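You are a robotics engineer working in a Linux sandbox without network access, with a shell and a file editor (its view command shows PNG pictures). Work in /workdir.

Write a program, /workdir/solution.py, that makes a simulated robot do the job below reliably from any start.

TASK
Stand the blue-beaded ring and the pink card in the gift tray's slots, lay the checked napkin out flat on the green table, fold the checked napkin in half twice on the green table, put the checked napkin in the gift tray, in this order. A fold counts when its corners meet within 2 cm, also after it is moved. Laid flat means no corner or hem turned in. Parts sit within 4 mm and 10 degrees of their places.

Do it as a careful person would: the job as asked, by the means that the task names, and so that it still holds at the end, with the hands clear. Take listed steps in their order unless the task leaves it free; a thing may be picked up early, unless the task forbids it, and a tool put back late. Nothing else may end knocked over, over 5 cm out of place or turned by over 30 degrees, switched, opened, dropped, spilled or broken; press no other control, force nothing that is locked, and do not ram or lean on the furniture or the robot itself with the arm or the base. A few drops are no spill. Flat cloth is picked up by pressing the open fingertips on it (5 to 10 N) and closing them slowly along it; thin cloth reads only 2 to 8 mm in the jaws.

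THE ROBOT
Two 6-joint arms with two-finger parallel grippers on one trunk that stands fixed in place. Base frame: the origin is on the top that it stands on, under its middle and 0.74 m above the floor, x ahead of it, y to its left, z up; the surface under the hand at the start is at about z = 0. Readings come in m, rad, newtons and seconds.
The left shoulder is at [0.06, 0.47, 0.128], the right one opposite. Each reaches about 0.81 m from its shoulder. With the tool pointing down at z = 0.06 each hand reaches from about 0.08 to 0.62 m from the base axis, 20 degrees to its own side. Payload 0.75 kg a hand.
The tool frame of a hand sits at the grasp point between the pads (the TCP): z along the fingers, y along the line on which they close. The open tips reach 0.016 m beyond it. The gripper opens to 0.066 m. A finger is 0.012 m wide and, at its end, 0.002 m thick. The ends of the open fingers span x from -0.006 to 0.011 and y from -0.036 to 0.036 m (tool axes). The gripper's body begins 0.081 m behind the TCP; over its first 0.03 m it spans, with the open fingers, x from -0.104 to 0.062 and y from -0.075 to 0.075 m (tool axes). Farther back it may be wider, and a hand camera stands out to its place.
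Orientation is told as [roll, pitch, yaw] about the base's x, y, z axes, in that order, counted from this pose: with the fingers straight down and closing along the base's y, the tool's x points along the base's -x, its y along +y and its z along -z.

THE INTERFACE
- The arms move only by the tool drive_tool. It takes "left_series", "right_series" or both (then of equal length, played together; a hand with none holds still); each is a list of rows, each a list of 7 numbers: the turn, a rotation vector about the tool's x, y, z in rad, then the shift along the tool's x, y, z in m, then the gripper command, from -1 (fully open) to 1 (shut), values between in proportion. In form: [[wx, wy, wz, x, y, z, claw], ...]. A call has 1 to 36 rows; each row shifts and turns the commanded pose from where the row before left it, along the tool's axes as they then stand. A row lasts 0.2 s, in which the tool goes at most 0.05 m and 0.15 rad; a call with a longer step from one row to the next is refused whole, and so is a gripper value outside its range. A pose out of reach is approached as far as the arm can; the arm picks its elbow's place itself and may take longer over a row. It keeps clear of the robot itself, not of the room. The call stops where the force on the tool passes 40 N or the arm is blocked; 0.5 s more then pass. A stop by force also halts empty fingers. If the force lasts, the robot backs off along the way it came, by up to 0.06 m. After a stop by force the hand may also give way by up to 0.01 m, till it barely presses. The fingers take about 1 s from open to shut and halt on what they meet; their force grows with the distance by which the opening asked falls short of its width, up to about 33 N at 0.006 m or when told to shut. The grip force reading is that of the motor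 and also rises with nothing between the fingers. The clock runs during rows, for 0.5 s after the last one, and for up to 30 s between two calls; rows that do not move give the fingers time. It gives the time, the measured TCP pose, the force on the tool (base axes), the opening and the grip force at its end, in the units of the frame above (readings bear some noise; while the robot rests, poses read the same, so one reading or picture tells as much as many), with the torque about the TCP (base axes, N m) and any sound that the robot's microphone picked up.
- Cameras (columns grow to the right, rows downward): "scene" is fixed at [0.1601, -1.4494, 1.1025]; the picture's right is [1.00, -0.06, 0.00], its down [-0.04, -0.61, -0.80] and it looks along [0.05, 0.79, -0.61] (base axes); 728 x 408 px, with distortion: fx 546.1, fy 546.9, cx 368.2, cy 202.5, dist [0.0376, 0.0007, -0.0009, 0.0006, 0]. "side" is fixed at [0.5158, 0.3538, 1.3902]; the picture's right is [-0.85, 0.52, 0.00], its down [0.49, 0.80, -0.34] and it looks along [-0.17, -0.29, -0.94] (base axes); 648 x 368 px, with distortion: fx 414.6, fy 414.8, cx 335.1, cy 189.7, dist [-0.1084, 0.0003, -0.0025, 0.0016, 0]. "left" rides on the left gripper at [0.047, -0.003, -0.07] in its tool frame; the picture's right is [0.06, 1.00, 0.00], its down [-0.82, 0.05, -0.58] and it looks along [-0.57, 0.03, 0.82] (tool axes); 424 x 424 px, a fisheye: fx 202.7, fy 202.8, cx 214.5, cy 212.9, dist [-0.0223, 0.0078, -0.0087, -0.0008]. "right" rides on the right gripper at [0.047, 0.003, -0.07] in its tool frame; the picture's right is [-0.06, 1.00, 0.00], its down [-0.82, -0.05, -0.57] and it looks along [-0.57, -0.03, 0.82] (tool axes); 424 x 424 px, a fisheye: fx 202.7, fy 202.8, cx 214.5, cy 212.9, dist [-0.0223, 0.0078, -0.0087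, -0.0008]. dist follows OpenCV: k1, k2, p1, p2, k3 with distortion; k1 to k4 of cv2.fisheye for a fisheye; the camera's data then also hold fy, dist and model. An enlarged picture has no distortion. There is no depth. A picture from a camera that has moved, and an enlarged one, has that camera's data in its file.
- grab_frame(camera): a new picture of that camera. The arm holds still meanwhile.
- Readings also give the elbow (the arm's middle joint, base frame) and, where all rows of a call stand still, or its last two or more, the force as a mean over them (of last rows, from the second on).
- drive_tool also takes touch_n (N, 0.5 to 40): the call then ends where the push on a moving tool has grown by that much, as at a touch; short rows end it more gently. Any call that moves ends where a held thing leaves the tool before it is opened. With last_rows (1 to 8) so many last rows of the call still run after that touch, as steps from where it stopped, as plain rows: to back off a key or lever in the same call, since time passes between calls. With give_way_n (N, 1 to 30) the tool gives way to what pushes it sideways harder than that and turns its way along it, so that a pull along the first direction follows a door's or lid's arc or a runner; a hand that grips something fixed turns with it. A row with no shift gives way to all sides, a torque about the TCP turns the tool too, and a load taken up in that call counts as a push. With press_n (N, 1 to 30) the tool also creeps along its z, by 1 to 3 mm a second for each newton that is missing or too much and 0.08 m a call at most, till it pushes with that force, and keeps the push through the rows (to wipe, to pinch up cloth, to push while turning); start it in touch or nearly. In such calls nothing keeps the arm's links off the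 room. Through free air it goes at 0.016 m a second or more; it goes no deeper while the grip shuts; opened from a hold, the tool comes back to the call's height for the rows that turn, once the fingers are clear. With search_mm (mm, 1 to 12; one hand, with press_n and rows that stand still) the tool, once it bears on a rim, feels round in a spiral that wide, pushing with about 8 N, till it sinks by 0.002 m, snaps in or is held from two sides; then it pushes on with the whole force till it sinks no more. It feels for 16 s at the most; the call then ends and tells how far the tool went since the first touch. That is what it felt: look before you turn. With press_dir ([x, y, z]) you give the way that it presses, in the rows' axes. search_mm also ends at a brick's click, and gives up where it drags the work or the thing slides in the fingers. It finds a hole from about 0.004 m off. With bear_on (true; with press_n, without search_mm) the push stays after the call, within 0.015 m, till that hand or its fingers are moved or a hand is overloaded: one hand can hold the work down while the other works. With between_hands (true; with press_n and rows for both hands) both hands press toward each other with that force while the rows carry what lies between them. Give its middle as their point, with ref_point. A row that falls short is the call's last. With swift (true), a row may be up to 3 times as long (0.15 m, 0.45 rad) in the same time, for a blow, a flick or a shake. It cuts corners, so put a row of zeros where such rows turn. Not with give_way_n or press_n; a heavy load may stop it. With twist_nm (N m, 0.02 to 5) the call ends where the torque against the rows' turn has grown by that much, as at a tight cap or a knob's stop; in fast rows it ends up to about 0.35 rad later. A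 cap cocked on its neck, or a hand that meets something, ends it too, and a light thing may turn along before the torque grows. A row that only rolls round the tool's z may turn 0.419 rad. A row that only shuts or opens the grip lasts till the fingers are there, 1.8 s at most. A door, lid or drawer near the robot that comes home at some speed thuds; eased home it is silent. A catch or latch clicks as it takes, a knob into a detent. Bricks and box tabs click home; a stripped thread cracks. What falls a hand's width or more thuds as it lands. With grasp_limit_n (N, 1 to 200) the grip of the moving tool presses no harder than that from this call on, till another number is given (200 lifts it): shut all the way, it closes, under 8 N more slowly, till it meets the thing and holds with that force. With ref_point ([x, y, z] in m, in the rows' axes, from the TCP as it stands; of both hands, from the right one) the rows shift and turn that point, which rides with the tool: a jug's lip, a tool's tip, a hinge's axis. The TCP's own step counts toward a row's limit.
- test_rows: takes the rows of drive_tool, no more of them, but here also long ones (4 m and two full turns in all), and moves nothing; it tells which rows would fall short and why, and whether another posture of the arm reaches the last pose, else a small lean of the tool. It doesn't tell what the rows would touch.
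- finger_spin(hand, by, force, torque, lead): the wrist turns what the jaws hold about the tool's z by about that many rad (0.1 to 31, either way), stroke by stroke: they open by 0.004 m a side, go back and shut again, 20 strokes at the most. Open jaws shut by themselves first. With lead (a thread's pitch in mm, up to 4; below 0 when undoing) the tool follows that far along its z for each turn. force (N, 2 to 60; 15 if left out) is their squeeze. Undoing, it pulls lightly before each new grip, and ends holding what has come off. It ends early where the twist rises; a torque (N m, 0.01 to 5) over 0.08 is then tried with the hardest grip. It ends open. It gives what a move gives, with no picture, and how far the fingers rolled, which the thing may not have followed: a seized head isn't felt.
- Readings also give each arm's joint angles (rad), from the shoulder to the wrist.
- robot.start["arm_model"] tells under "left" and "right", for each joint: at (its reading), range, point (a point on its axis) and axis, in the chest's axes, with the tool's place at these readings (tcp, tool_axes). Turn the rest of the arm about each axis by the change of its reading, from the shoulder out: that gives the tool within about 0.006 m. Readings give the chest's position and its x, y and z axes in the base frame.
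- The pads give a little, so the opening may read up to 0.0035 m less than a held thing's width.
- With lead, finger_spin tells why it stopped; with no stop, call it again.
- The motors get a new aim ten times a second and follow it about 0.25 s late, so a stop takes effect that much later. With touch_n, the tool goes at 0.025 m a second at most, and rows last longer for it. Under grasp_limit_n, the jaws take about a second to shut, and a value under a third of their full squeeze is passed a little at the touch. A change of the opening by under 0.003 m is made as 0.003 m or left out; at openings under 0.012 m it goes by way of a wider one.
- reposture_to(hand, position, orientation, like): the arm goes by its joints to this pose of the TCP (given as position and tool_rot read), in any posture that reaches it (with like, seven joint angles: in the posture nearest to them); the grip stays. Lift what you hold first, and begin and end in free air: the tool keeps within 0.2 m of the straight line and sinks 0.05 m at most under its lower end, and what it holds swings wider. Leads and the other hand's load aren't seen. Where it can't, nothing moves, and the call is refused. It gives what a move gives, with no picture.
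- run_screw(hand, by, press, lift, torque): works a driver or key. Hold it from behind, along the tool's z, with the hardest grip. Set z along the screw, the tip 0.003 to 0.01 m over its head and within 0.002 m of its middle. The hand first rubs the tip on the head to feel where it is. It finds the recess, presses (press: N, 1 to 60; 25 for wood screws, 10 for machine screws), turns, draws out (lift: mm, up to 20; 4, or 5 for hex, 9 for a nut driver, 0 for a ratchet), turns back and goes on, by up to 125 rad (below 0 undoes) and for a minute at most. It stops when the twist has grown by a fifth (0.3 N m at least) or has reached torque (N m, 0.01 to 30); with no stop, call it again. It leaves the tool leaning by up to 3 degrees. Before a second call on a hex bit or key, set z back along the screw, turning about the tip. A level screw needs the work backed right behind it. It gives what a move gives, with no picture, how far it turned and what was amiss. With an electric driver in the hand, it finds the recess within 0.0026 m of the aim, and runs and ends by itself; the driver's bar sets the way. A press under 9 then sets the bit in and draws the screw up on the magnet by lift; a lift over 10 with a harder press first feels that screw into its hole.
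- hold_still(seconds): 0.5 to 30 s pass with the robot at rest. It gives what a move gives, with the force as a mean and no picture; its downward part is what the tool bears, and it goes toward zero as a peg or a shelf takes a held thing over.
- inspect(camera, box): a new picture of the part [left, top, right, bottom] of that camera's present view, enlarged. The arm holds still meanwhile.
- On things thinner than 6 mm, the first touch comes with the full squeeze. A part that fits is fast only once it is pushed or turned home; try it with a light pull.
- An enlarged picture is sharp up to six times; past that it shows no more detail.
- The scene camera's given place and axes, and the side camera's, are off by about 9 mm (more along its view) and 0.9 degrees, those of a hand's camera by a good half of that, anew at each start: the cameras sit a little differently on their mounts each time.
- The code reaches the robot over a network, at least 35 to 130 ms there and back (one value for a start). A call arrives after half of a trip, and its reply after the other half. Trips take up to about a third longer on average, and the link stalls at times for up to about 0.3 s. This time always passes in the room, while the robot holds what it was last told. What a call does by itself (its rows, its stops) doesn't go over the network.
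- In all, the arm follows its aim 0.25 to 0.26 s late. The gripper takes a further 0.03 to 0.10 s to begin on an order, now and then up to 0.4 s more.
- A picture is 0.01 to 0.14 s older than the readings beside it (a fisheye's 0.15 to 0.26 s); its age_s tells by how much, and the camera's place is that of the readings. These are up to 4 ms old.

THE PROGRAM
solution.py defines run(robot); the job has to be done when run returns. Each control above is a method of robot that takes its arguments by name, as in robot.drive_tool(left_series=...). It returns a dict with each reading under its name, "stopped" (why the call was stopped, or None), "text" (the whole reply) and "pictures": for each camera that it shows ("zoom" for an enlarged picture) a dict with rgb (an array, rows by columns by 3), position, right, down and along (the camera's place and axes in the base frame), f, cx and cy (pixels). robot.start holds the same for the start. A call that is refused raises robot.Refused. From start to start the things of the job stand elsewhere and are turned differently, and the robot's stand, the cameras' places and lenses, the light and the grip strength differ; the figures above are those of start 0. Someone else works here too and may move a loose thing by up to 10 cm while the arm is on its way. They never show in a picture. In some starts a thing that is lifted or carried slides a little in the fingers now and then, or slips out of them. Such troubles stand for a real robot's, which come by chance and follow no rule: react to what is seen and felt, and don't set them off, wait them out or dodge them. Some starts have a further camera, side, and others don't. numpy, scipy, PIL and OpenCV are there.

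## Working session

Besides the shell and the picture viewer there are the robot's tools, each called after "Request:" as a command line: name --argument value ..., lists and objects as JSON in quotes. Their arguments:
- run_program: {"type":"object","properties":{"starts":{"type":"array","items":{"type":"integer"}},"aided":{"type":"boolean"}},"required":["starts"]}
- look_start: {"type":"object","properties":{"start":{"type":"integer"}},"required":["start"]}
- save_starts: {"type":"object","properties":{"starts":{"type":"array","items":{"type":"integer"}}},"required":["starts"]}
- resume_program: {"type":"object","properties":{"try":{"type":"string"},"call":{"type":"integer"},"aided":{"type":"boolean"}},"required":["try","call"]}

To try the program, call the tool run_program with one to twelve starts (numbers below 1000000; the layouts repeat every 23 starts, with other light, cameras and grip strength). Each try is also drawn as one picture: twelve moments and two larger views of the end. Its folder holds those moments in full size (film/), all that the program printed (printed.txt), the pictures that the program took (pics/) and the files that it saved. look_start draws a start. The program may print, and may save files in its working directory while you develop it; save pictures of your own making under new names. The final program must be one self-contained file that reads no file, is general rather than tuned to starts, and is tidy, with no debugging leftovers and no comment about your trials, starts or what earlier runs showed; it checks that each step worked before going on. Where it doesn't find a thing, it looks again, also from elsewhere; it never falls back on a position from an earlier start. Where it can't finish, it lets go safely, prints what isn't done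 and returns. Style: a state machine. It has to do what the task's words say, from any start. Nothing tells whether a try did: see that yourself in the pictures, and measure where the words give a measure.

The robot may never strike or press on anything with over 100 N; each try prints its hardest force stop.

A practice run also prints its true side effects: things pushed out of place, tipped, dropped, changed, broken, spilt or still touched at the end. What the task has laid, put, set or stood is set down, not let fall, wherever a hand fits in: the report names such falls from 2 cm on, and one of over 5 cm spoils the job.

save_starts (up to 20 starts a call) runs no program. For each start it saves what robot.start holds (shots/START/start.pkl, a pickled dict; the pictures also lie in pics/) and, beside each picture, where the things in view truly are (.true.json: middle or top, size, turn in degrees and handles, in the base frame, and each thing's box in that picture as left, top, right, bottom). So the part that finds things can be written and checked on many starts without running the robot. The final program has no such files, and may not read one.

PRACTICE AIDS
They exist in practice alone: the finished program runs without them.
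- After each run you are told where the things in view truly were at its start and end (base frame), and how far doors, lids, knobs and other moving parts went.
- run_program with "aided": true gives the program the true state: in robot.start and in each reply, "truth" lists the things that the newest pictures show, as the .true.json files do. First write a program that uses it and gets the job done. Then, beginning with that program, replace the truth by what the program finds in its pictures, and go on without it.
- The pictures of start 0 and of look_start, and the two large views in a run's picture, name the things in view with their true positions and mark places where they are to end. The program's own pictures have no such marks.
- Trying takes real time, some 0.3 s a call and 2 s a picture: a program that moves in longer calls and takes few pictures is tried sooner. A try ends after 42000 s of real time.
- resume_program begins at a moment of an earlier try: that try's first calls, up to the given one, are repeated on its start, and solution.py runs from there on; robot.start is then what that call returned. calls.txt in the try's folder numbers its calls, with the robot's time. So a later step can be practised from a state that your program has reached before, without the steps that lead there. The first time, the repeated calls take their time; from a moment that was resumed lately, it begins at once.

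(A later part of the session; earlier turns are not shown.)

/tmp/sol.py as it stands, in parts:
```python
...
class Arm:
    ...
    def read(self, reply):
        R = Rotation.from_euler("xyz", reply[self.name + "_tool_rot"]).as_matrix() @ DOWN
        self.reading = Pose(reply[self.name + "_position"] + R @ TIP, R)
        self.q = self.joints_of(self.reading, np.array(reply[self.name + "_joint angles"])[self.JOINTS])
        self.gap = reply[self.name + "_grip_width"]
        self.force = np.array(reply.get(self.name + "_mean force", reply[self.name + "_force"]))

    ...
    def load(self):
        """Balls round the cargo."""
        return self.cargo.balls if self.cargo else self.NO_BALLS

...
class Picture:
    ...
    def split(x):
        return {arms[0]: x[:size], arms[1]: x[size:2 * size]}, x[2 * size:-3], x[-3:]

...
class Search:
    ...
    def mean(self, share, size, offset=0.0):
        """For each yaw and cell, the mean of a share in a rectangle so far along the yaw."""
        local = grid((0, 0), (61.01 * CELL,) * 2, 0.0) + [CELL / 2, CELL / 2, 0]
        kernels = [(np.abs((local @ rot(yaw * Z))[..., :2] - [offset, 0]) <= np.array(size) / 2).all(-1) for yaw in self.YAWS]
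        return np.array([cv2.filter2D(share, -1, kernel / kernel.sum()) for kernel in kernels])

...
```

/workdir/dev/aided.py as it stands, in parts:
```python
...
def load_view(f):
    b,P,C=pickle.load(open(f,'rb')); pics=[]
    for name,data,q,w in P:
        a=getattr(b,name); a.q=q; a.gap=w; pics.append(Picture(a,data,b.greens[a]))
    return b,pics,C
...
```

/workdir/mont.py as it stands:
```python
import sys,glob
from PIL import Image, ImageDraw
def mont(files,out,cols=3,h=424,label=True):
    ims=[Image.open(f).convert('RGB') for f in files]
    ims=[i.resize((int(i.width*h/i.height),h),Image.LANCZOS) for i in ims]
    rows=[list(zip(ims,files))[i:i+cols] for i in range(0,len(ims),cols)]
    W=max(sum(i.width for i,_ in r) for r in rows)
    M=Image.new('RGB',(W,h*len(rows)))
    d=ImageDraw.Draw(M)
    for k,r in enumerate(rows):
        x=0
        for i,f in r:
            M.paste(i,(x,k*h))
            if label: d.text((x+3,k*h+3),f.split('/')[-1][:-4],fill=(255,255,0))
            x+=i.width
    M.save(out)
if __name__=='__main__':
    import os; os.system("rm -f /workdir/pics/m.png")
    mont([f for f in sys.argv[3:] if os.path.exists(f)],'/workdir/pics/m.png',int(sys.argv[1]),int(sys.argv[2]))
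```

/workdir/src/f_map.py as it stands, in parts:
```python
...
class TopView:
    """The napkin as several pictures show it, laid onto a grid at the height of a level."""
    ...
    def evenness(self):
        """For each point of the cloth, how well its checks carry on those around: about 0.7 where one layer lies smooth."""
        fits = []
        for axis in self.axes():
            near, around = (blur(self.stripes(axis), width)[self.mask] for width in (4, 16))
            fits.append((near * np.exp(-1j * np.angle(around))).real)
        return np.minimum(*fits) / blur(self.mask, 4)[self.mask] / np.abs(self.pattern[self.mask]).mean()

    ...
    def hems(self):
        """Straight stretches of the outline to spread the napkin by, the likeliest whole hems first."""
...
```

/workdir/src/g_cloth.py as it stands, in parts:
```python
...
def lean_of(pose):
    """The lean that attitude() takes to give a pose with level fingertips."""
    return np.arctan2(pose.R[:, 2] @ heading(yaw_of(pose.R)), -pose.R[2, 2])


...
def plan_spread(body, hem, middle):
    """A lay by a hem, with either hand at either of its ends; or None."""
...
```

View /workdir/pics/m.png

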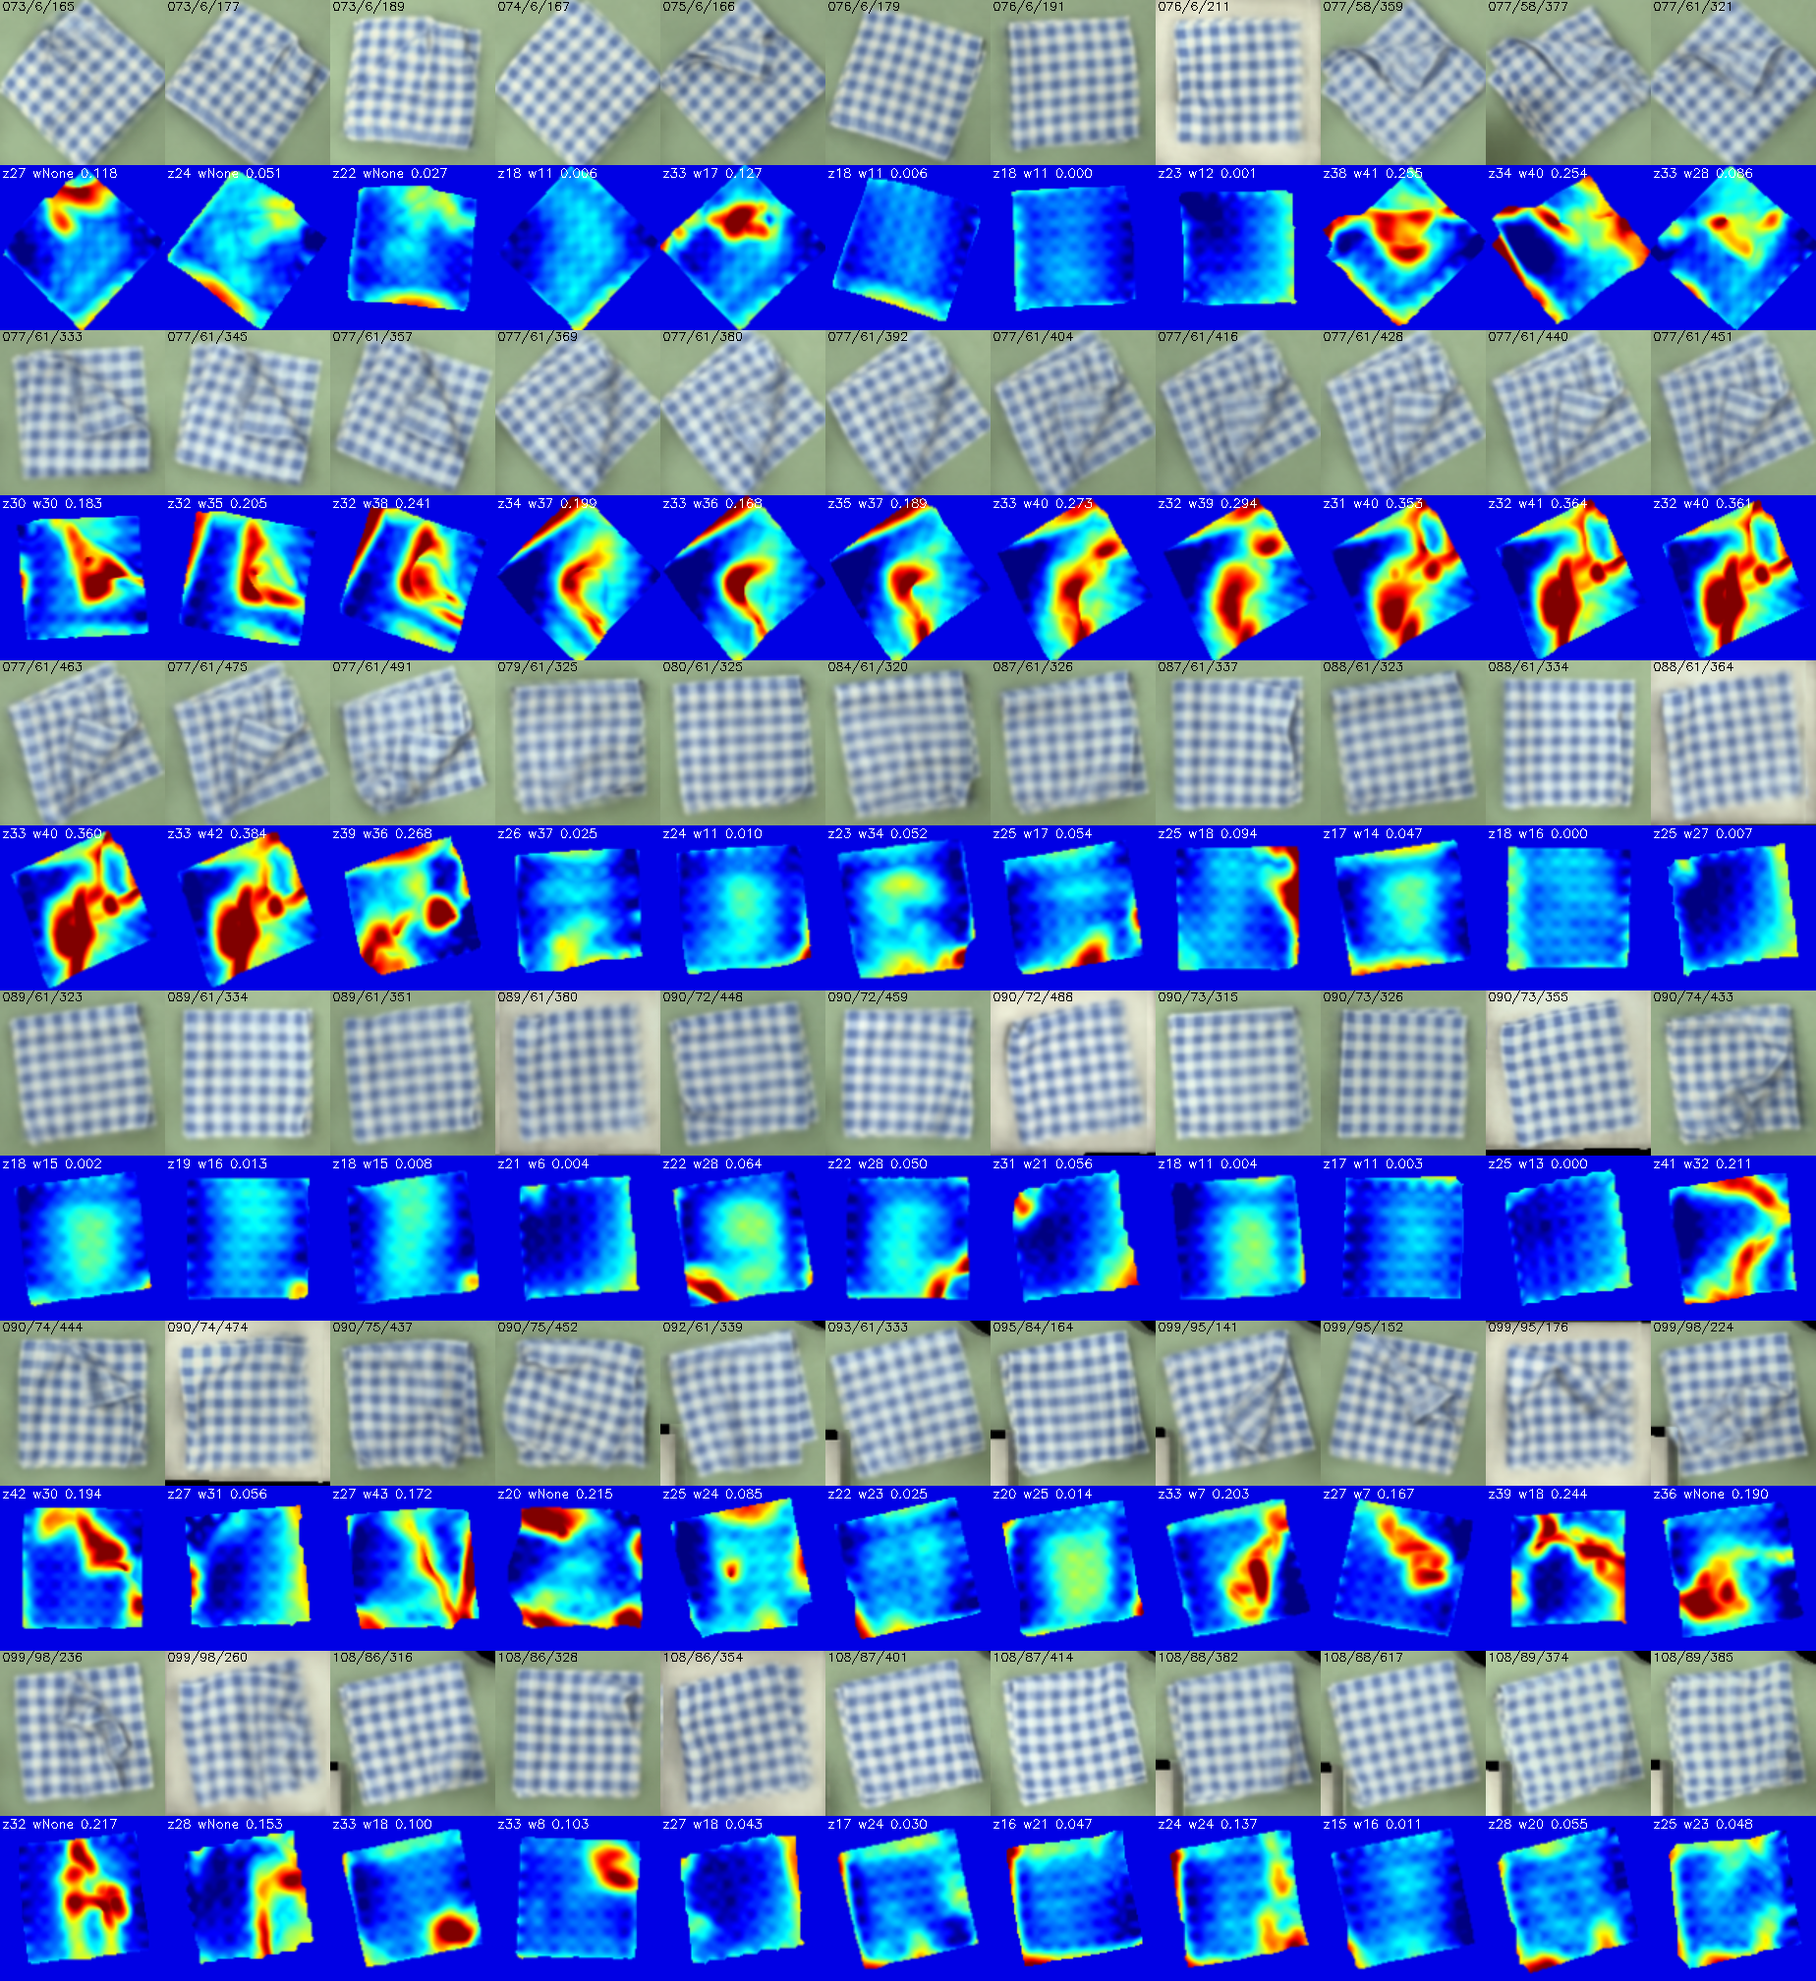

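```bash
cd /workdir; cat > /tmp/q3.py <<'E'
import sys; sys.path[:0]=['/workdir/dev','/workdir/src']
from aided import *
Q=pickle.load(open('/tmp/quarters.pkl','rb'))
print(' '.join('%s:%.3f'%(name,np.mean(top.evenness()[top.depth[top.mask]>0.016]<0.2)) for name,z,w,C,top,bed,n in Q if not name.startswith('077')))
import g_cloth
for s,n in((85,381),(89,271),(89,288),(85,363),(87,295),(90,293)):
    b,pics,C=load_view(f'/workdir/runs/108_start{s}/v/{n}_top.pkl'); top=TopView(pics,b.room)
    for hem in top.hems():
        if hem.kind=='hem':
            t=time.time(); lay=plan_spread(b,hem,top.middle)
            print(s,n,'%.2f'%hem.merit,hem.inward.round(1),[(g.p[:2]*1e3).round() for g in hem.grips],lay and (lay.ahead[0],[round(float(lean_of(p)),2) for p in lay.poses.values()]),'%.1fs'%(time.time()-t))
E
python /tmp/q3.py
```

```text
073/6/165:0.114 073/6/177:0.017 073/6/189:0.004 074/6/167:0.000 075/6/166:0.155 076/6/179:0.000 076/6/191:0.000 076/6/211:0.000 079/61/325:0.019 080/61/325:0.000 084/61/320:0.022 087/61/326:0.034 087/61/337:0.045 088/61/323:0.001 088/61/334:0.000 088/61/364:0.000 089/61/323:0.000 089/61/334:0.004 089/61/351:0.003 089/61/380:0.000 090/72/448:0.051 090/72/459:0.041 090/72/488:0.025 090/73/315:0.000 090/73/326:0.000 090/73/355:0.000 090/74/433:0.191 090/74/444:0.213 090/74/474:0.000 090/75/437:0.136 090/75/452:0.136 092/61/339:0.046 093/61/333:0.003 095/84/164:0.000 099/95/141:0.247 099/95/152:0.218 099/95/176:0.239 099/98/224:0.234 099/98/236:0.269 099/98/260:0.146 108/86/316:0.100 108/86/328:0.124 108/86/354:0.004 108/87/401:0.000 108/87/414:0.004 108/88/382:0.091 108/88/617:0.000 108/89/374:0.020 108/89/385:0.007
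85 381 2.99 [ 1.  0. -0.] [array([ 203., -102.]), array([200., 175.])] None 0.2s
85 381 2.99 [ 1.  0. -0.] [array([200., 175.]), array([ 203., -102.])] None 0.2s
85 381 2.88 [ 0.  1. -0.] [array([ 227., -114.]), array([ 495., -123.])] (np.float64(-1.0), [0.45, 0.0]) 0.5s
85 381 2.88 [ 0.  1. -0.] [array([ 495., -123.]), array([ 227., -114.])] (np.float64(-1.0), [0.45, 0.0]) 0.5s
85 381 2.84 [-1.  0.  0.] [array([ 514., -109.]), array([512., 165.])] (np.float64(1.0), [0.15, 0.3]) 0.3s
85 381 2.84 [-1.  0. -0.] [array([512., 165.]), array([ 514., -109.])] (np.float64(1.0), [0.15, 0.3]) 0.3s
85 381 2.82 [-0. -1.  0.] [array([492., 185.]), array([220., 193.])] (np.float64(-1.0), [0.15, 0.6]) 0.5s
85 381 2.82 [-0. -1.  0.] [array([220., 193.]), array([492., 185.])] (np.float64(-1.0), [0.15, 0.6]) 0.5s
89 271 3.00 [-0.  1.  0.] [array([ 208., -123.]), array([ 486., -123.])] (np.float64(-1.0), [0.45, -0.15]) 0.6s
89 271 3.00 [-0.  1. -0.] [array([ 486., -123.]), array([ 208., -123.])] (np.float64(-1.0), [0.45, -0.15]) 0.6s
89 271 2.95 [ 1.  0. -0.] [array([ 190., -105.]), array([186., 183.])] (np.float64(-1.0), [-0.3, -0.15]) 0.4s
89 271 2.95 [ 1.  0. -0.] [array([186., 183.]), array([ 190., -105.])] (np.float64(-1.0), [-0.3, -0.15]) 0.4s
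89 271 2.49 [-1. -0.  0.] [array([ 504., -106.]), array([501., 157.])] (np.float64(1.0), [0.0, 0.3]) 0.3s
89 271 2.49 [-1. -0.  0.] [array([501., 157.]), array([ 504., -106.])] (np.float64(1.0), [0.0, 0.3]) 0.3s
89 271 2.49 [-0.1 -1.   0. ] [array([204., 197.]), array([467., 189.])] (np.float64(-1.0), [0.0, 0.6]) 0.5s
89 271 2.38 [-0. -1.  0.] [array([467., 189.]), array([204., 197.])] (np.float64(-1.0), [0.0, 0.6]) 0.6s
89 288 2.87 [ 0.1 -1.   0. ] [array([466., 212.]), array([189., 183.])] (np.float64(-1.0), [0.0, 0.6]) 0.7s
89 288 2.87 [ 0.1 -1.  -0. ] [array([189., 183.]), array([466., 212.])] (np.float64(-1.0), [0.0, 0.6]) 0.6s
89 288 2.66 [ 1.   0.1 -0. ] [array([ 190., -110.]), array([174., 165.])] (np.float64(-1.0), [-0.45, 0.0]) 0.4s
89 288 2.66 [ 1.   0.1 -0. ] [array([174., 165.]), array([ 190., -110.])] (np.float64(-1.0), [-0.45, 0.0]) 0.4s
89 288 2.63 [-1. -0.  0.] [array([484., 195.]), array([506., -74.])] (np.float64(1.0), [0.0, 0.45]) 0.7s
89 288 2.55 [-1.  -0.1  0. ] [array([506., -74.]), array([484., 195.])] (np.float64(1.0), [0.0, 0.45]) 0.6s
89 288 2.29 [-0.1  1.   0. ] [array([ 209., -129.]), array([ 475., -109.])] (np.float64(1.0), [0.75, -0.15]) 0.5s
89 288 2.29 [-0.1  1.  -0. ] [array([ 475., -109.]), array([ 209., -129.])] (np.float64(1.0), [0.75, -0.15]) 0.5s
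85 363 2.63 [ 1. -0. -0.] [array([ 181., -116.]), array([189., 161.])] (np.float64(-1.0), [-0.3, 0.0]) 0.4s
85 363 2.63 [ 1. -0.  0.] [array([189., 161.]), array([ 181., -116.])] (np.float64(-1.0), [-0.3, 0.0]) 0.4s
85 363 2.61 [-0.1 -1.   0. ] [array([480., 160.]), array([206., 177.])] (np.float64(-1.0), [0.15, 0.6]) 0.5s
85 363 2.61 [-0.1 -1.   0. ] [array([206., 177.]), array([480., 160.])] (np.float64(-1.0), [0.15, 0.6]) 0.5s
85 363 2.46 [ 0.  1. -0.] [array([ 470., -153.]), array([ 205., -126.])] (np.float64(-1.0), [0.45, -0.3]) 0.5s
85 363 2.45 [-1.   0.1  0. ] [array([ 490., -135.]), array([506., 131.])] (np.float64(1.0), [0.3, 0.15]) 0.4s
85 363 2.45 [-1.   0.1 -0. ] [array([506., 131.]), array([ 490., -135.])] (np.float64(1.0), [0.3, 0.15]) 0.4s
87 295 2.93 [-1. -0.  0.] [array([ 516., -118.]), array([510., 160.])] (np.float64(1.0), [0.15, 0.3]) 0.3s
87 295 2.93 [-1. -0.  0.] [array([510., 160.]), array([ 516., -118.])] (np.float64(1.0), [0.15, 0.3]) 0.3s
87 295 2.90 [-0. -1.  0.] [array([491., 177.]), array([213., 179.])] (np.float64(-1.0), [0.0, 0.6]) 0.5s
87 295 2.90 [-0. -1.  0.] [array([213., 179.]), array([491., 177.])] (np.float64(-1.0), [0.0, 0.6]) 0.5s
87 295 2.75 [ 0.  1. -0.] [array([ 217., -123.]), array([ 496., -136.])] (np.float64(-1.0), [0.45, 0.15]) 0.5s
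87 295 2.75 [ 0.  1. -0.] [array([ 496., -136.]), array([ 217., -123.])] (np.float64(-1.0), [0.45, 0.15]) 0.7s
87 295 2.64 [ 1.  0. -0.] [array([194., -95.]), array([194., 162.])] (np.float64(-1.0), [-0.45, -0.3]) 0.5s
87 295 2.64 [ 1.  0. -0.] [array([194., 162.]), array([194., -95.])] (np.float64(-1.0), [-0.45, -0.3]) 0.5s
90 293 2.76 [-0.  1.  0.] [array([ 216., -133.]), array([ 492., -133.])] (np.float64(-1.0), [0.45, -0.15]) 0.5s
90 293 2.76 [-0.  1. -0.] [array([ 492., -133.]), array([ 216., -133.])] (np.float64(-1.0), [0.45, -0.15]) 0.5s
90 293 2.60 [-1.  -0.1  0. ] [array([ 508., -115.]), array([502., 149.])] (np.float64(1.0), [0.15, 0.3]) 0.3s
90 293 2.60 [-1.  -0.1  0. ] [array([502., 149.]), array([ 508., -115.])] (np.float64(1.0), [0.15, 0.3]) 0.5s
90 293 2.49 [ 1.  0. -0.] [array([ 192., -114.]), array([186., 160.])] (np.float64(-1.0), [-0.3, 0.0]) 0.6s
90 293 2.49 [ 1.  0. -0.] [array([186., 160.]), array([ 192., -114.])] (np.float64(-1.0), [-0.3, 0.0]) 0.5s
90 293 2.26 [ 0. -1.  0.] [array([472., 179.]), array([208., 177.])] (np.float64(-1.0), [0.0, 0.6]) 0.5s
90 293 2.26 [ 0. -1. -0.] [array([208., 177.]), array([472., 179.])] (np.float64(-1.0), [0.0, 0.6]) 0.5s
```

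```bash
cd /workdir; python mont.py 5 380 runs/108_start88/v/{143,155,166,177}_top.png runs/108_start85/v/{217,228}_top.png runs/108_start87/v/242_top.png runs/108_start89/v/493_top.png runs/108_start90/v/{416,449}_top.png; grep -h -B1 "came up empty" runs/108_start*/out.txt | grep -E "^ [0-9]+ pinch" | cut -c1-150; echo; grep -h -A1 "left the tool" runs/108_start*/out.txt | grep " at " | cut -c1-160; grep -h "left the tool" runs/108_start*/calls.txt | cut -c1-250 | head
```

```text
 224 pinch [[-1.4, -0.1, 0.9]] [0.0] [0.0]
 234 pinch [[0.5, -1.1, 1.1]] [0.0] [0.0]
 249 pinch [[0.9, 1.5, -1.2], [-0.3, 0.3, -0.9]] [0.0, 0.002] [0.0, 0.002]
 150 pinch [[-0.3, -0.4, -1.7]] [0.0027] [0.0]
 162 pinch [[-0.1, -0.5, -1.7]] [0.0] [0.0]
 173 pinch [[-0.3, -1.1, -2.1]] [0.0] [0.0]
 380 pinch [[0.7, -0.8, 1.2]] [0.0] [0.0]
 500 pinch [[-1.3, -1.0, -2.2], [-0.7, 1.0, -0.2]] [0.0, 0.0056] [0.0, 0.0019]
 423 pinch [[0.1, 0.9, -0.6], [-1.3, 0.4, -0.4]] [0.0, 0.0022] [0.0, 0.0022]
 456 pinch [[-0.5, -0.2, 1.0], [0.1, -0.1, 0.1]] [0.0, 0.0022] [0.0, 0.0022]

   at play:125<work_jaws:171<nip:154<pinch:161<spread:414<flatten:188
   at play:125<run:144<follow:148<move:151<lift:128<pinch:162<flatten:194
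   at play:125<work_jaws:171<nip:154<pinch:161<spread:414<flatten:188
   at play:125<work_jaws:171<nip:154<pinch:161<spread:414<flatten:188
   at play:125<work_jaws:171<nip:154<pinch:161<spread:414<flatten:188
   at play:125<work_jaws:171<nip:154<pinch:161<spread:414<flatten:188
   at play:125<work_jaws:171<nip:154<pinch:161<spread:414<flatten:188
```

View /workdir/pics/m.png

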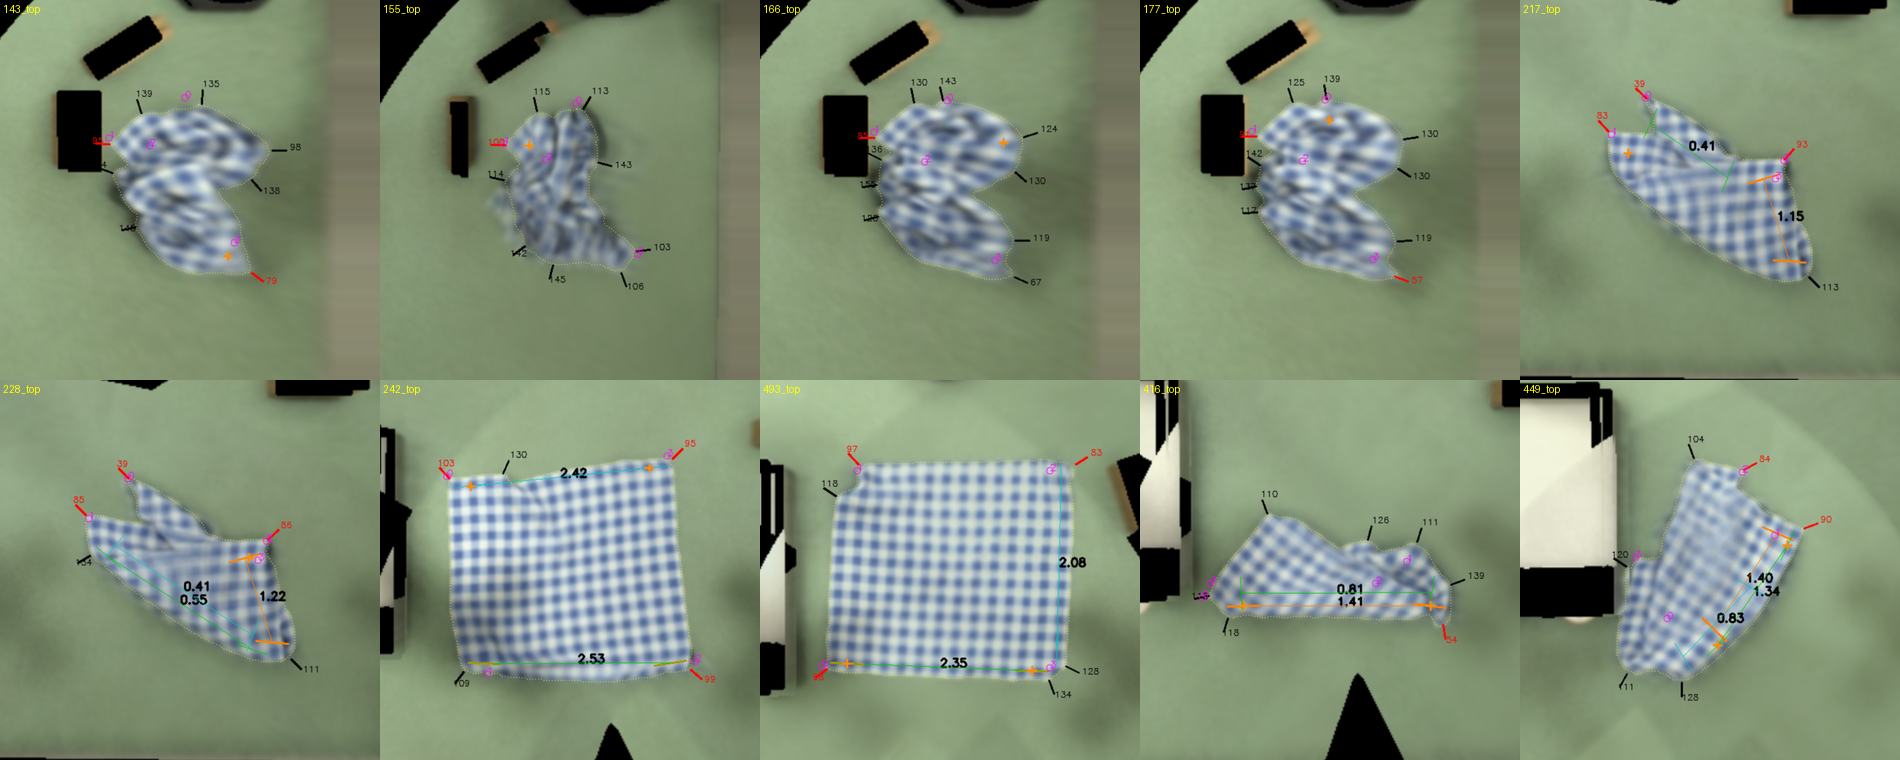

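```bash
cd /workdir; sed -n '/fit r ring/,/== card/p' runs/108_start86/out.txt | head -16 | cut -c1-200; echo; cat > /tmp/seat.py <<'E'
import glob,re,os
for d in sorted(glob.glob('/workdir/runs/0[4-9][0-9]_*')+glob.glob('/workdir/runs/10*')):
    if not os.path.exists(d+'/out.txt'): continue
    L=open(d+'/out.txt').read().split('\n')
    for i,l in enumerate(L):
        m=re.match(r' \d+ home (\[.*?\]) (\[.*?\])',l)
        if m:
            f=[x for x in L[i+1:i+7] if ' fit r ring' in x or ' fit r card' in x]
            nx=[x for x in L[i+1:i+8] if '==' in x]
            f=f[1] if len(f)>1 and 'ring' in f[1] else f[0] if f else ''
            print(d[14:].replace('_start','/'),'home z',m[1].strip('[]').split()[-1],re.sub(r'\s+',' ',f[11:]))
E
python /tmp/seat.py | tail -70 | cut -c1-150; grep "382 NAP" runs/108_start90/out.txt; grep "451 NAP" runs/108_start85/out.txt; cat /tmp/t81.py
```

```text
 44 fit r ring [-0.  -1.2 -0. ] [-0.   0.   0.1] q0.89 | ring [255  -8  38] y-45 t0
 46 fit r ring [-0.   0.7 -0.3] [-0.   0.  -0.1] q0.88 | ring [255  -8  38] y-45 t0
 47 at [-0.  -0.3 -0.8] [-0.1 -0.1  0.1]
 48 gripped 0.0512 lean 4
 49 fit r ring [-0.7 -0.3  0.5] [ 0.4  0.4 -0.1] q0.82 | ring [255  -8  38] y-45 t0
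 51 fit r ring [-1.1 -0.3 -1.5] [-0.3  1.3 -0.1] q0.85 | ring [ 453 -240   82] y-90 t1
 52 fit r slot [-0.4 -0.   0.5] [ 0. -0. -0.] q0.45 | ring [ 453 -240   82] y-90 t1
 56 hover [16.6 -0.8 31.8] [-0.   6.8 -0. ] [ 8.  3. -1.] | ring [ 452 -252   75] y-90 t7
 58 slid [39.5  0.2 21.8] [-0.   7.1 -0.1] [ 9.  5. -2.] | ring [ 453 -275   65] y-90 t7
 62 home [39.9  1.4 18.9] [ 0.6 -0.  -0.3] [-6. -4.  4.] | ring [ 453 -269   62] y-91 t2
 64 fit r ring [ 4.8  2.7 -0.5] [ 0.9 -9.7  0.4] q0.78 | ring [ 452 -272   56] y-90 t10
 64 centre 0.0022
 68 fit r ring [-2.  -0.8  5. ] [-0.   7.5 -0.1] q0.84 | ring [ 452 -272   56] y-90 t10
[real 340] 68 t104 == card

077/62 home z 9.4 card [-4.7 4. 8.2] [-2.6 10.5 1.4] q0.93 | card [ 446 -390 51] y-91 t13
077/62 home z 16.5 
077/63 home z 14.9 ing [ 1.5 -0.6 -0.6] [-0.8 -0.5 -0. ] q0.89 | ring [ 453 -270 51] y-91 t0
077/63 home z 10.5 card [4.8 0.3 8. ] [ 1.9 -11.9 -0.1] q0.93 | card [ 453 -392 51] y-90 t12
077/63 home z 11.7 card [-4.5 0.6 7.6] [ 1.7 11.7 0. ] q0.95 | card [ 452 -389 51] y-91 t12
077/63 home z 7.7 card [-2.3 1.1 7.7] [ 1.9 11.7 0.7] q0.95 | card [ 452 -387 51] y-90 t12
077/63 home z 11.2 card [-4.4 1.3 6.8] [ 2. 11.8 1. ] q0.95 | card [ 451 -389 51] y-90 t12
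077/63 home z 12.9 card [-3.8 1.5 7.4] [ 1.8 11.6 0.8] q0.95 | card [ 452 -389 51] y-90 t12
077/63 home z 16.6 
077/65 home z 14.5 ing [0.9 0.4 0.2] [-0.4 -1.7 -0.2] q0.83 | ring [ 453 -269 51] y90 t0
077/65 home z 5.5 ard [-4. 0.2 7.8] [ 1.9 12.1 0.3] q0.98 | card [ 453 -388 51] y-90 t12
077/65 home z 14. card [-2.8 1.2 7.6] [-0.2 11.7 0. ] q0.95 | card [ 451 -388 51] y-91 t12
077/65 home z 15.7 card [-3.5 0.6 7.6] [ 1.8 11.7 0.2] q0.98 | card [ 452 -388 51] y-90 t12
077/65 home z 8.6 card [-3.8 1.6 7.8] [-1.9 11.9 -0.3] q0.93 | card [ 450 -388 51] y-91 t13
077/65 home z 14.1 card [-3. 2.1 7.5] [ 0.3 10.9 0.7] q0.95 | card [ 449 -389 51] y-91 t12
077/65 home z 12.2 
077/66 home z 13.5 ing [-0.7 -3.6 1. ] [-1.4 0.7 0.2] q0.84 | ring [ 450 -272 51] y-90 t0
077/66 home z 14.2 card [1. 1.6 8.7] [ 3.7 -11.4 -1.6] q0.95 | card [ 452 -394 51] y-91 t13
077/66 home z 11.5 card [-5.1 1.3 8.9] [ 4.3 11.2 1.2] q0.98 | card [ 454 -389 51] y-89 t13
077/66 home z 16.3 card [1.6 0.4 8.9] [ 4.8 -11.6 -1. ] q0.98 | card [ 455 -394 51] y-91 t13
077/66 home z 13.5 card [ 2.3 -0.1 8.7] [ 2.5 -12. 0.1] q0.98 | card [ 455 -394 51] y-90 t12
077/66 home z 12.4 card [ 1.1 -0. 8.8] [ 2. -11.7 0.4] q0.95 | card [ 454 -395 51] y-89 t12
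077/66 home z 14.7 
077/67 home z 14. ing [ 2. -1.5 -1.1] [-0.3 -0.4 0.1] q0.88 | ring [ 451 -270 51] y90 t0
077/67 home z -3.7 card [0.1 2.8 0.2] [ 2.2 -0. 0.5] q1.00 | card [ 452 -390 43] y90 t0
077/68 home z 12.6 ing [ 1.4 -1.5 -1. ] [ 0.1 -0.2 0.1] q0.77 | ring [ 450 -272 51] y-90 t0
077/68 home z 11.5 card [-6.1 2.2 8. ] [ 1.2 11.6 0.9] q0.95 | card [ 451 -391 51] y90 t12
077/68 home z 11.8 card [1.7 2.5 8.1] [ -1.1 -11.6 -0.6] q0.89 | card [ 449 -394 51] y90 t12
077/68 home z 11.8 card [0.5 3. 7.8] [ 0.2 -11.1 -1.1] q0.91 | card [ 449 -395 51] y90 t12
077/68 home z 10.8 card [0.4 2.9 7.5] [ 0. -11. -0.9] q0.93 | card [ 449 -395 51] y90 t12
077/68 home z 13.1 card [-0.3 3.3 7.4] [ 0.1 -11. -1.4] q0.91 | card [ 448 -396 51] y90 t12
077/68 home z 0.7 
077/69 home z 15.8 ing [ 1.6 -1.3 1.4] [-1.1 -1.5 0.2] q0.84 | ring [ 453 -319 51] y90 t0
077/69 home z 11.5 ard [-3.3 1.4 9.6] [ 1. 11.7 0.7] q0.95 | card [ 452 -438 51] y-90 t12
077/69 home z 12.4 card [1. 1.8 1.8] [ 3. -0.4 0.5] q0.89 | card [ 453 -440 43] y-90 t3
090/70 home z 15.2 ing [ 2.3 -0.7 -0.8] [-0.6 -0.3 -0.3] q0.84 | ring [ 452 -272 51] y-90 t0
090/70 home z 12.5 card [-0.8 2.6 0.6] [2.4 0.1 0.1] q0.95 | card [ 452 -392 43] y90 t0
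090/71 home z 14.6 ing [0. 0.1 0.1] [ 0.5 0.1 -0.1] q0.88 | ring [ 452 -270 51] y-90 t0
090/71 home z 24.1 
090/71 home z 13. card [1.1 2. 0.4] [3. 0. 0.5] q0.98 | card [ 453 -389 43] y90 t0
090/72 home z 15.3 ing [ 1.1 -0.2 -2.2] [-0.5 -0. 0.4] q0.87 | ring [ 452 -270 51] y90 t0
090/72 home z 12.3 card [ 1.3 2. -1.3] [ 2.4 -0.2 0.6] q0.98 | card [ 453 -389 43] y-90 t0
090/73 home z 13.8 ing [0.6 1. 1.4] [-0.6 -0.6 -0.4] q0.87 | ring [ 454 -320 51] y-90 t0
090/73 home z 12.6 card [0.8 3.1 1.3] [ 1.2 -0.2 0.7] q0.95 | card [ 453 -441 43] y90 t2
090/74 home z 13.1 ing [ 0.5 -1.8 0.6] [-1.5 1. -0.3] q0.80 | ring [ 451 -272 51] y-90 t0
090/74 home z 12.6 card [-1. 3.3 0.2] [ 2.3 -0.1 0.2] q0.98 | card [ 451 -392 43] y90 t0
090/75 home z 16. ing [ 0.5 -2.3 0.3] [-0.7 -0.4 -0.6] q0.88 | ring [ 452 -270 51] y-91 t0
090/75 home z 12.8 card [-0.2 2.7 0.1] [ 2.7 -0.2 0.5] q1.00 | card [ 453 -391 43] y90 t0
090/76 home z 13.9 ing [ 0.1 0.9 -0.1] [ 0.2 -0.6 -0.2] q0.87 | ring [ 453 -269 51] y90 t0
090/76 home z 12.3 card [1.1 1.4 0.1] [3. 0. 0.7] q0.98 | card [ 453 -390 43] y90 t0
090/77 home z 14.8 ing [ 0.8 0.3 -1.5] [-0.4 -0.7 0. ] q0.89 | ring [ 453 -270 51] y90 t0
090/77 home z 12.1 card [ 0.3 2.2 -0.5] [-0.4 -0.1 0.4] q0.95 | card [ 452 -390 43] y90 t4
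090/78 home z 13.3 ing [ 0. -1. -0.8] [-0.3 0. 0.4] q0.67 | ring [ 452 -271 51] y-90 t0
090/78 home z 13.7 card [ 1. 3.6 -0. ] [ 2.4 -0. 0.3] q0.95 | card [ 452 -389 43] y-90 t0
090/79 home z 13. ing [ 0.3 1.4 -1.9] [-0.1 -0.4 0.1] q0.84 | ring [ 453 -270 51] y-90 t0
090/79 home z 12.9 card [ 0.5 3. -0. ] [ 2.3 -0. 0.7] q1.00 | card [ 452 -390 43] y90 t0
090/80 home z 13.4 ing [ 0.2 -0.9 0.5] [-0.9 0.5 0.2] q0.79 | ring [ 452 -271 51] y-90 t0
090/80 home z 12.9 card [-0.2 2.7 -0.2] [ 2.3 -0. 0. ] q0.95 | card [ 450 -391 43] y90 t0
090/81 home z 13.8 ing [ 0.2 0.3 -0.9] [-0.8 -0.6 -0. ] q0.87 | ring [ 454 -269 51] y-90 t0
090/81 home z 12.8 card [ 0.5 1.3 -0.3] [3.3 0.1 0.2] q1.00 | card [ 454 -390 43] y-90 t0
108/85 home z 15.3 ing [ 1. -0.5 -0.3] [-0.5 -0.4 -0.2] q0.89 | ring [ 452 -270 51] y-90 t0
108/86 home z 18.9 ing [-2. -0.8 5. ] [-0. 7.5 -0.1] q0.84 | ring [ 452 -272 56] y-90 t10
108/86 home z 13.3 card [1.9 2.8 0.2] [ 2.7 -0.1 0.2] q1.00 | card [ 452 -389 43] y-90 t0
108/87 home z 13.2 ing [ 1. -0.2 -0.6] [-0.4 -0.4 -0.1] q0.87 | ring [ 453 -320 51] y-90 t0
108/87 home z 12.8 card [ 0.5 2.5 -0.3] [ 2. -0.3 0.2] q0.98 | card [ 450 -440 43] y90 t0
108/88 home z 15.4 ing [-1.7 1. 0.2] [-0.6 0.4 -0.1] q0.84 | ring [ 454 -269 51] y-90 t0
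108/88 home z 12.7 ard [1.9 1.8 1. ] [ 2.9 -0. 0.2] q0.98 | card [ 454 -389 43] y-90 t0
108/89 home z 14.1 ing [ 0.1 -0.8 0.5] [-0.8 -0.2 0.2] q0.80 | ring [ 452 -270 51] y90 t0
108/89 home z 13.2 card [0.2 2.3 0.6] [3. 0.1 0.5] q0.98 | card [ 453 -391 43] y90 t0
108/90 home z 15. ing [ 1.6 0.7 -1.1] [ 0.8 -0.6 0.2] q0.79 | ring [ 452 -270 51] y-90 t0
 382 NAP area 0.0604 dev 9 sides [174 348 172 346] folds (None, 1) | open 0.51 top 17 pairs 7 14 [ 357 -188    1] [ 371 -189    1] [390 156   1] [397 155   1] cuts [0 4 6 3]
 451 NAP area 0.0608 dev 3 sides [345 171 356 177] folds (None, None) | open 0.52 top 17 pairs 24 24 [ 402 -152    1] [ 380 -143    1] [367 187   4] [347 200   1] cuts [ 3  1  7 18]
import sys; sys.path[:0]=['/workdir/dev','/workdir/src']
from job import *
import glob
for f in sorted(glob.glob('/workdir/runs/090_start81/v/*_fit.pkl')):
    b,name,an,data,q,w,f0,fr,T=pickle.load(open(f,'rb')); arm=getattr(b,an)
    if not arm.cargo or name!='stand' or fr.p[1]<0.3: continue
    b.room.boxes.pop("mast's foot",None)
    arm.cargo=cargo_of(name,arm.cargo.grasp,compose(inverse(arm.pose),fr)); held=arm.cargo.held; frame=compose(arm.aim,held)
    print(f[-12:],told(frame),'home',told(b.room.homes['stand']),'margin %.3f'%arm.margin(arm.goal),arm.goal.round(2),'clear %.4f'%b.clearance({arm:arm.goal},skip=['napkin']))
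    out=unit(at_height(frame.p-arm.shoulder,0))
    for lev in(1,0):
      for by in(0,0.006,0.012,0.02):
        P=[compose(level(shifted(frame,by*out),z),inverse(held)) if lev else shifted(arm.aim,by*out+(z-frame.p[2])*Z) for z in(0.008,0.002)]
        try: b.plan({arm:P},{arm:arm.goal},0.004,['napkin']); r='ok'
        except NoWay as e:
            q=arm.solve(P[-1],arm.goal); r='no '+('ik' if q is None else str(b.gaps({arm:q},['napkin']).round(4)))
        print('   ',lev,by,r)
```

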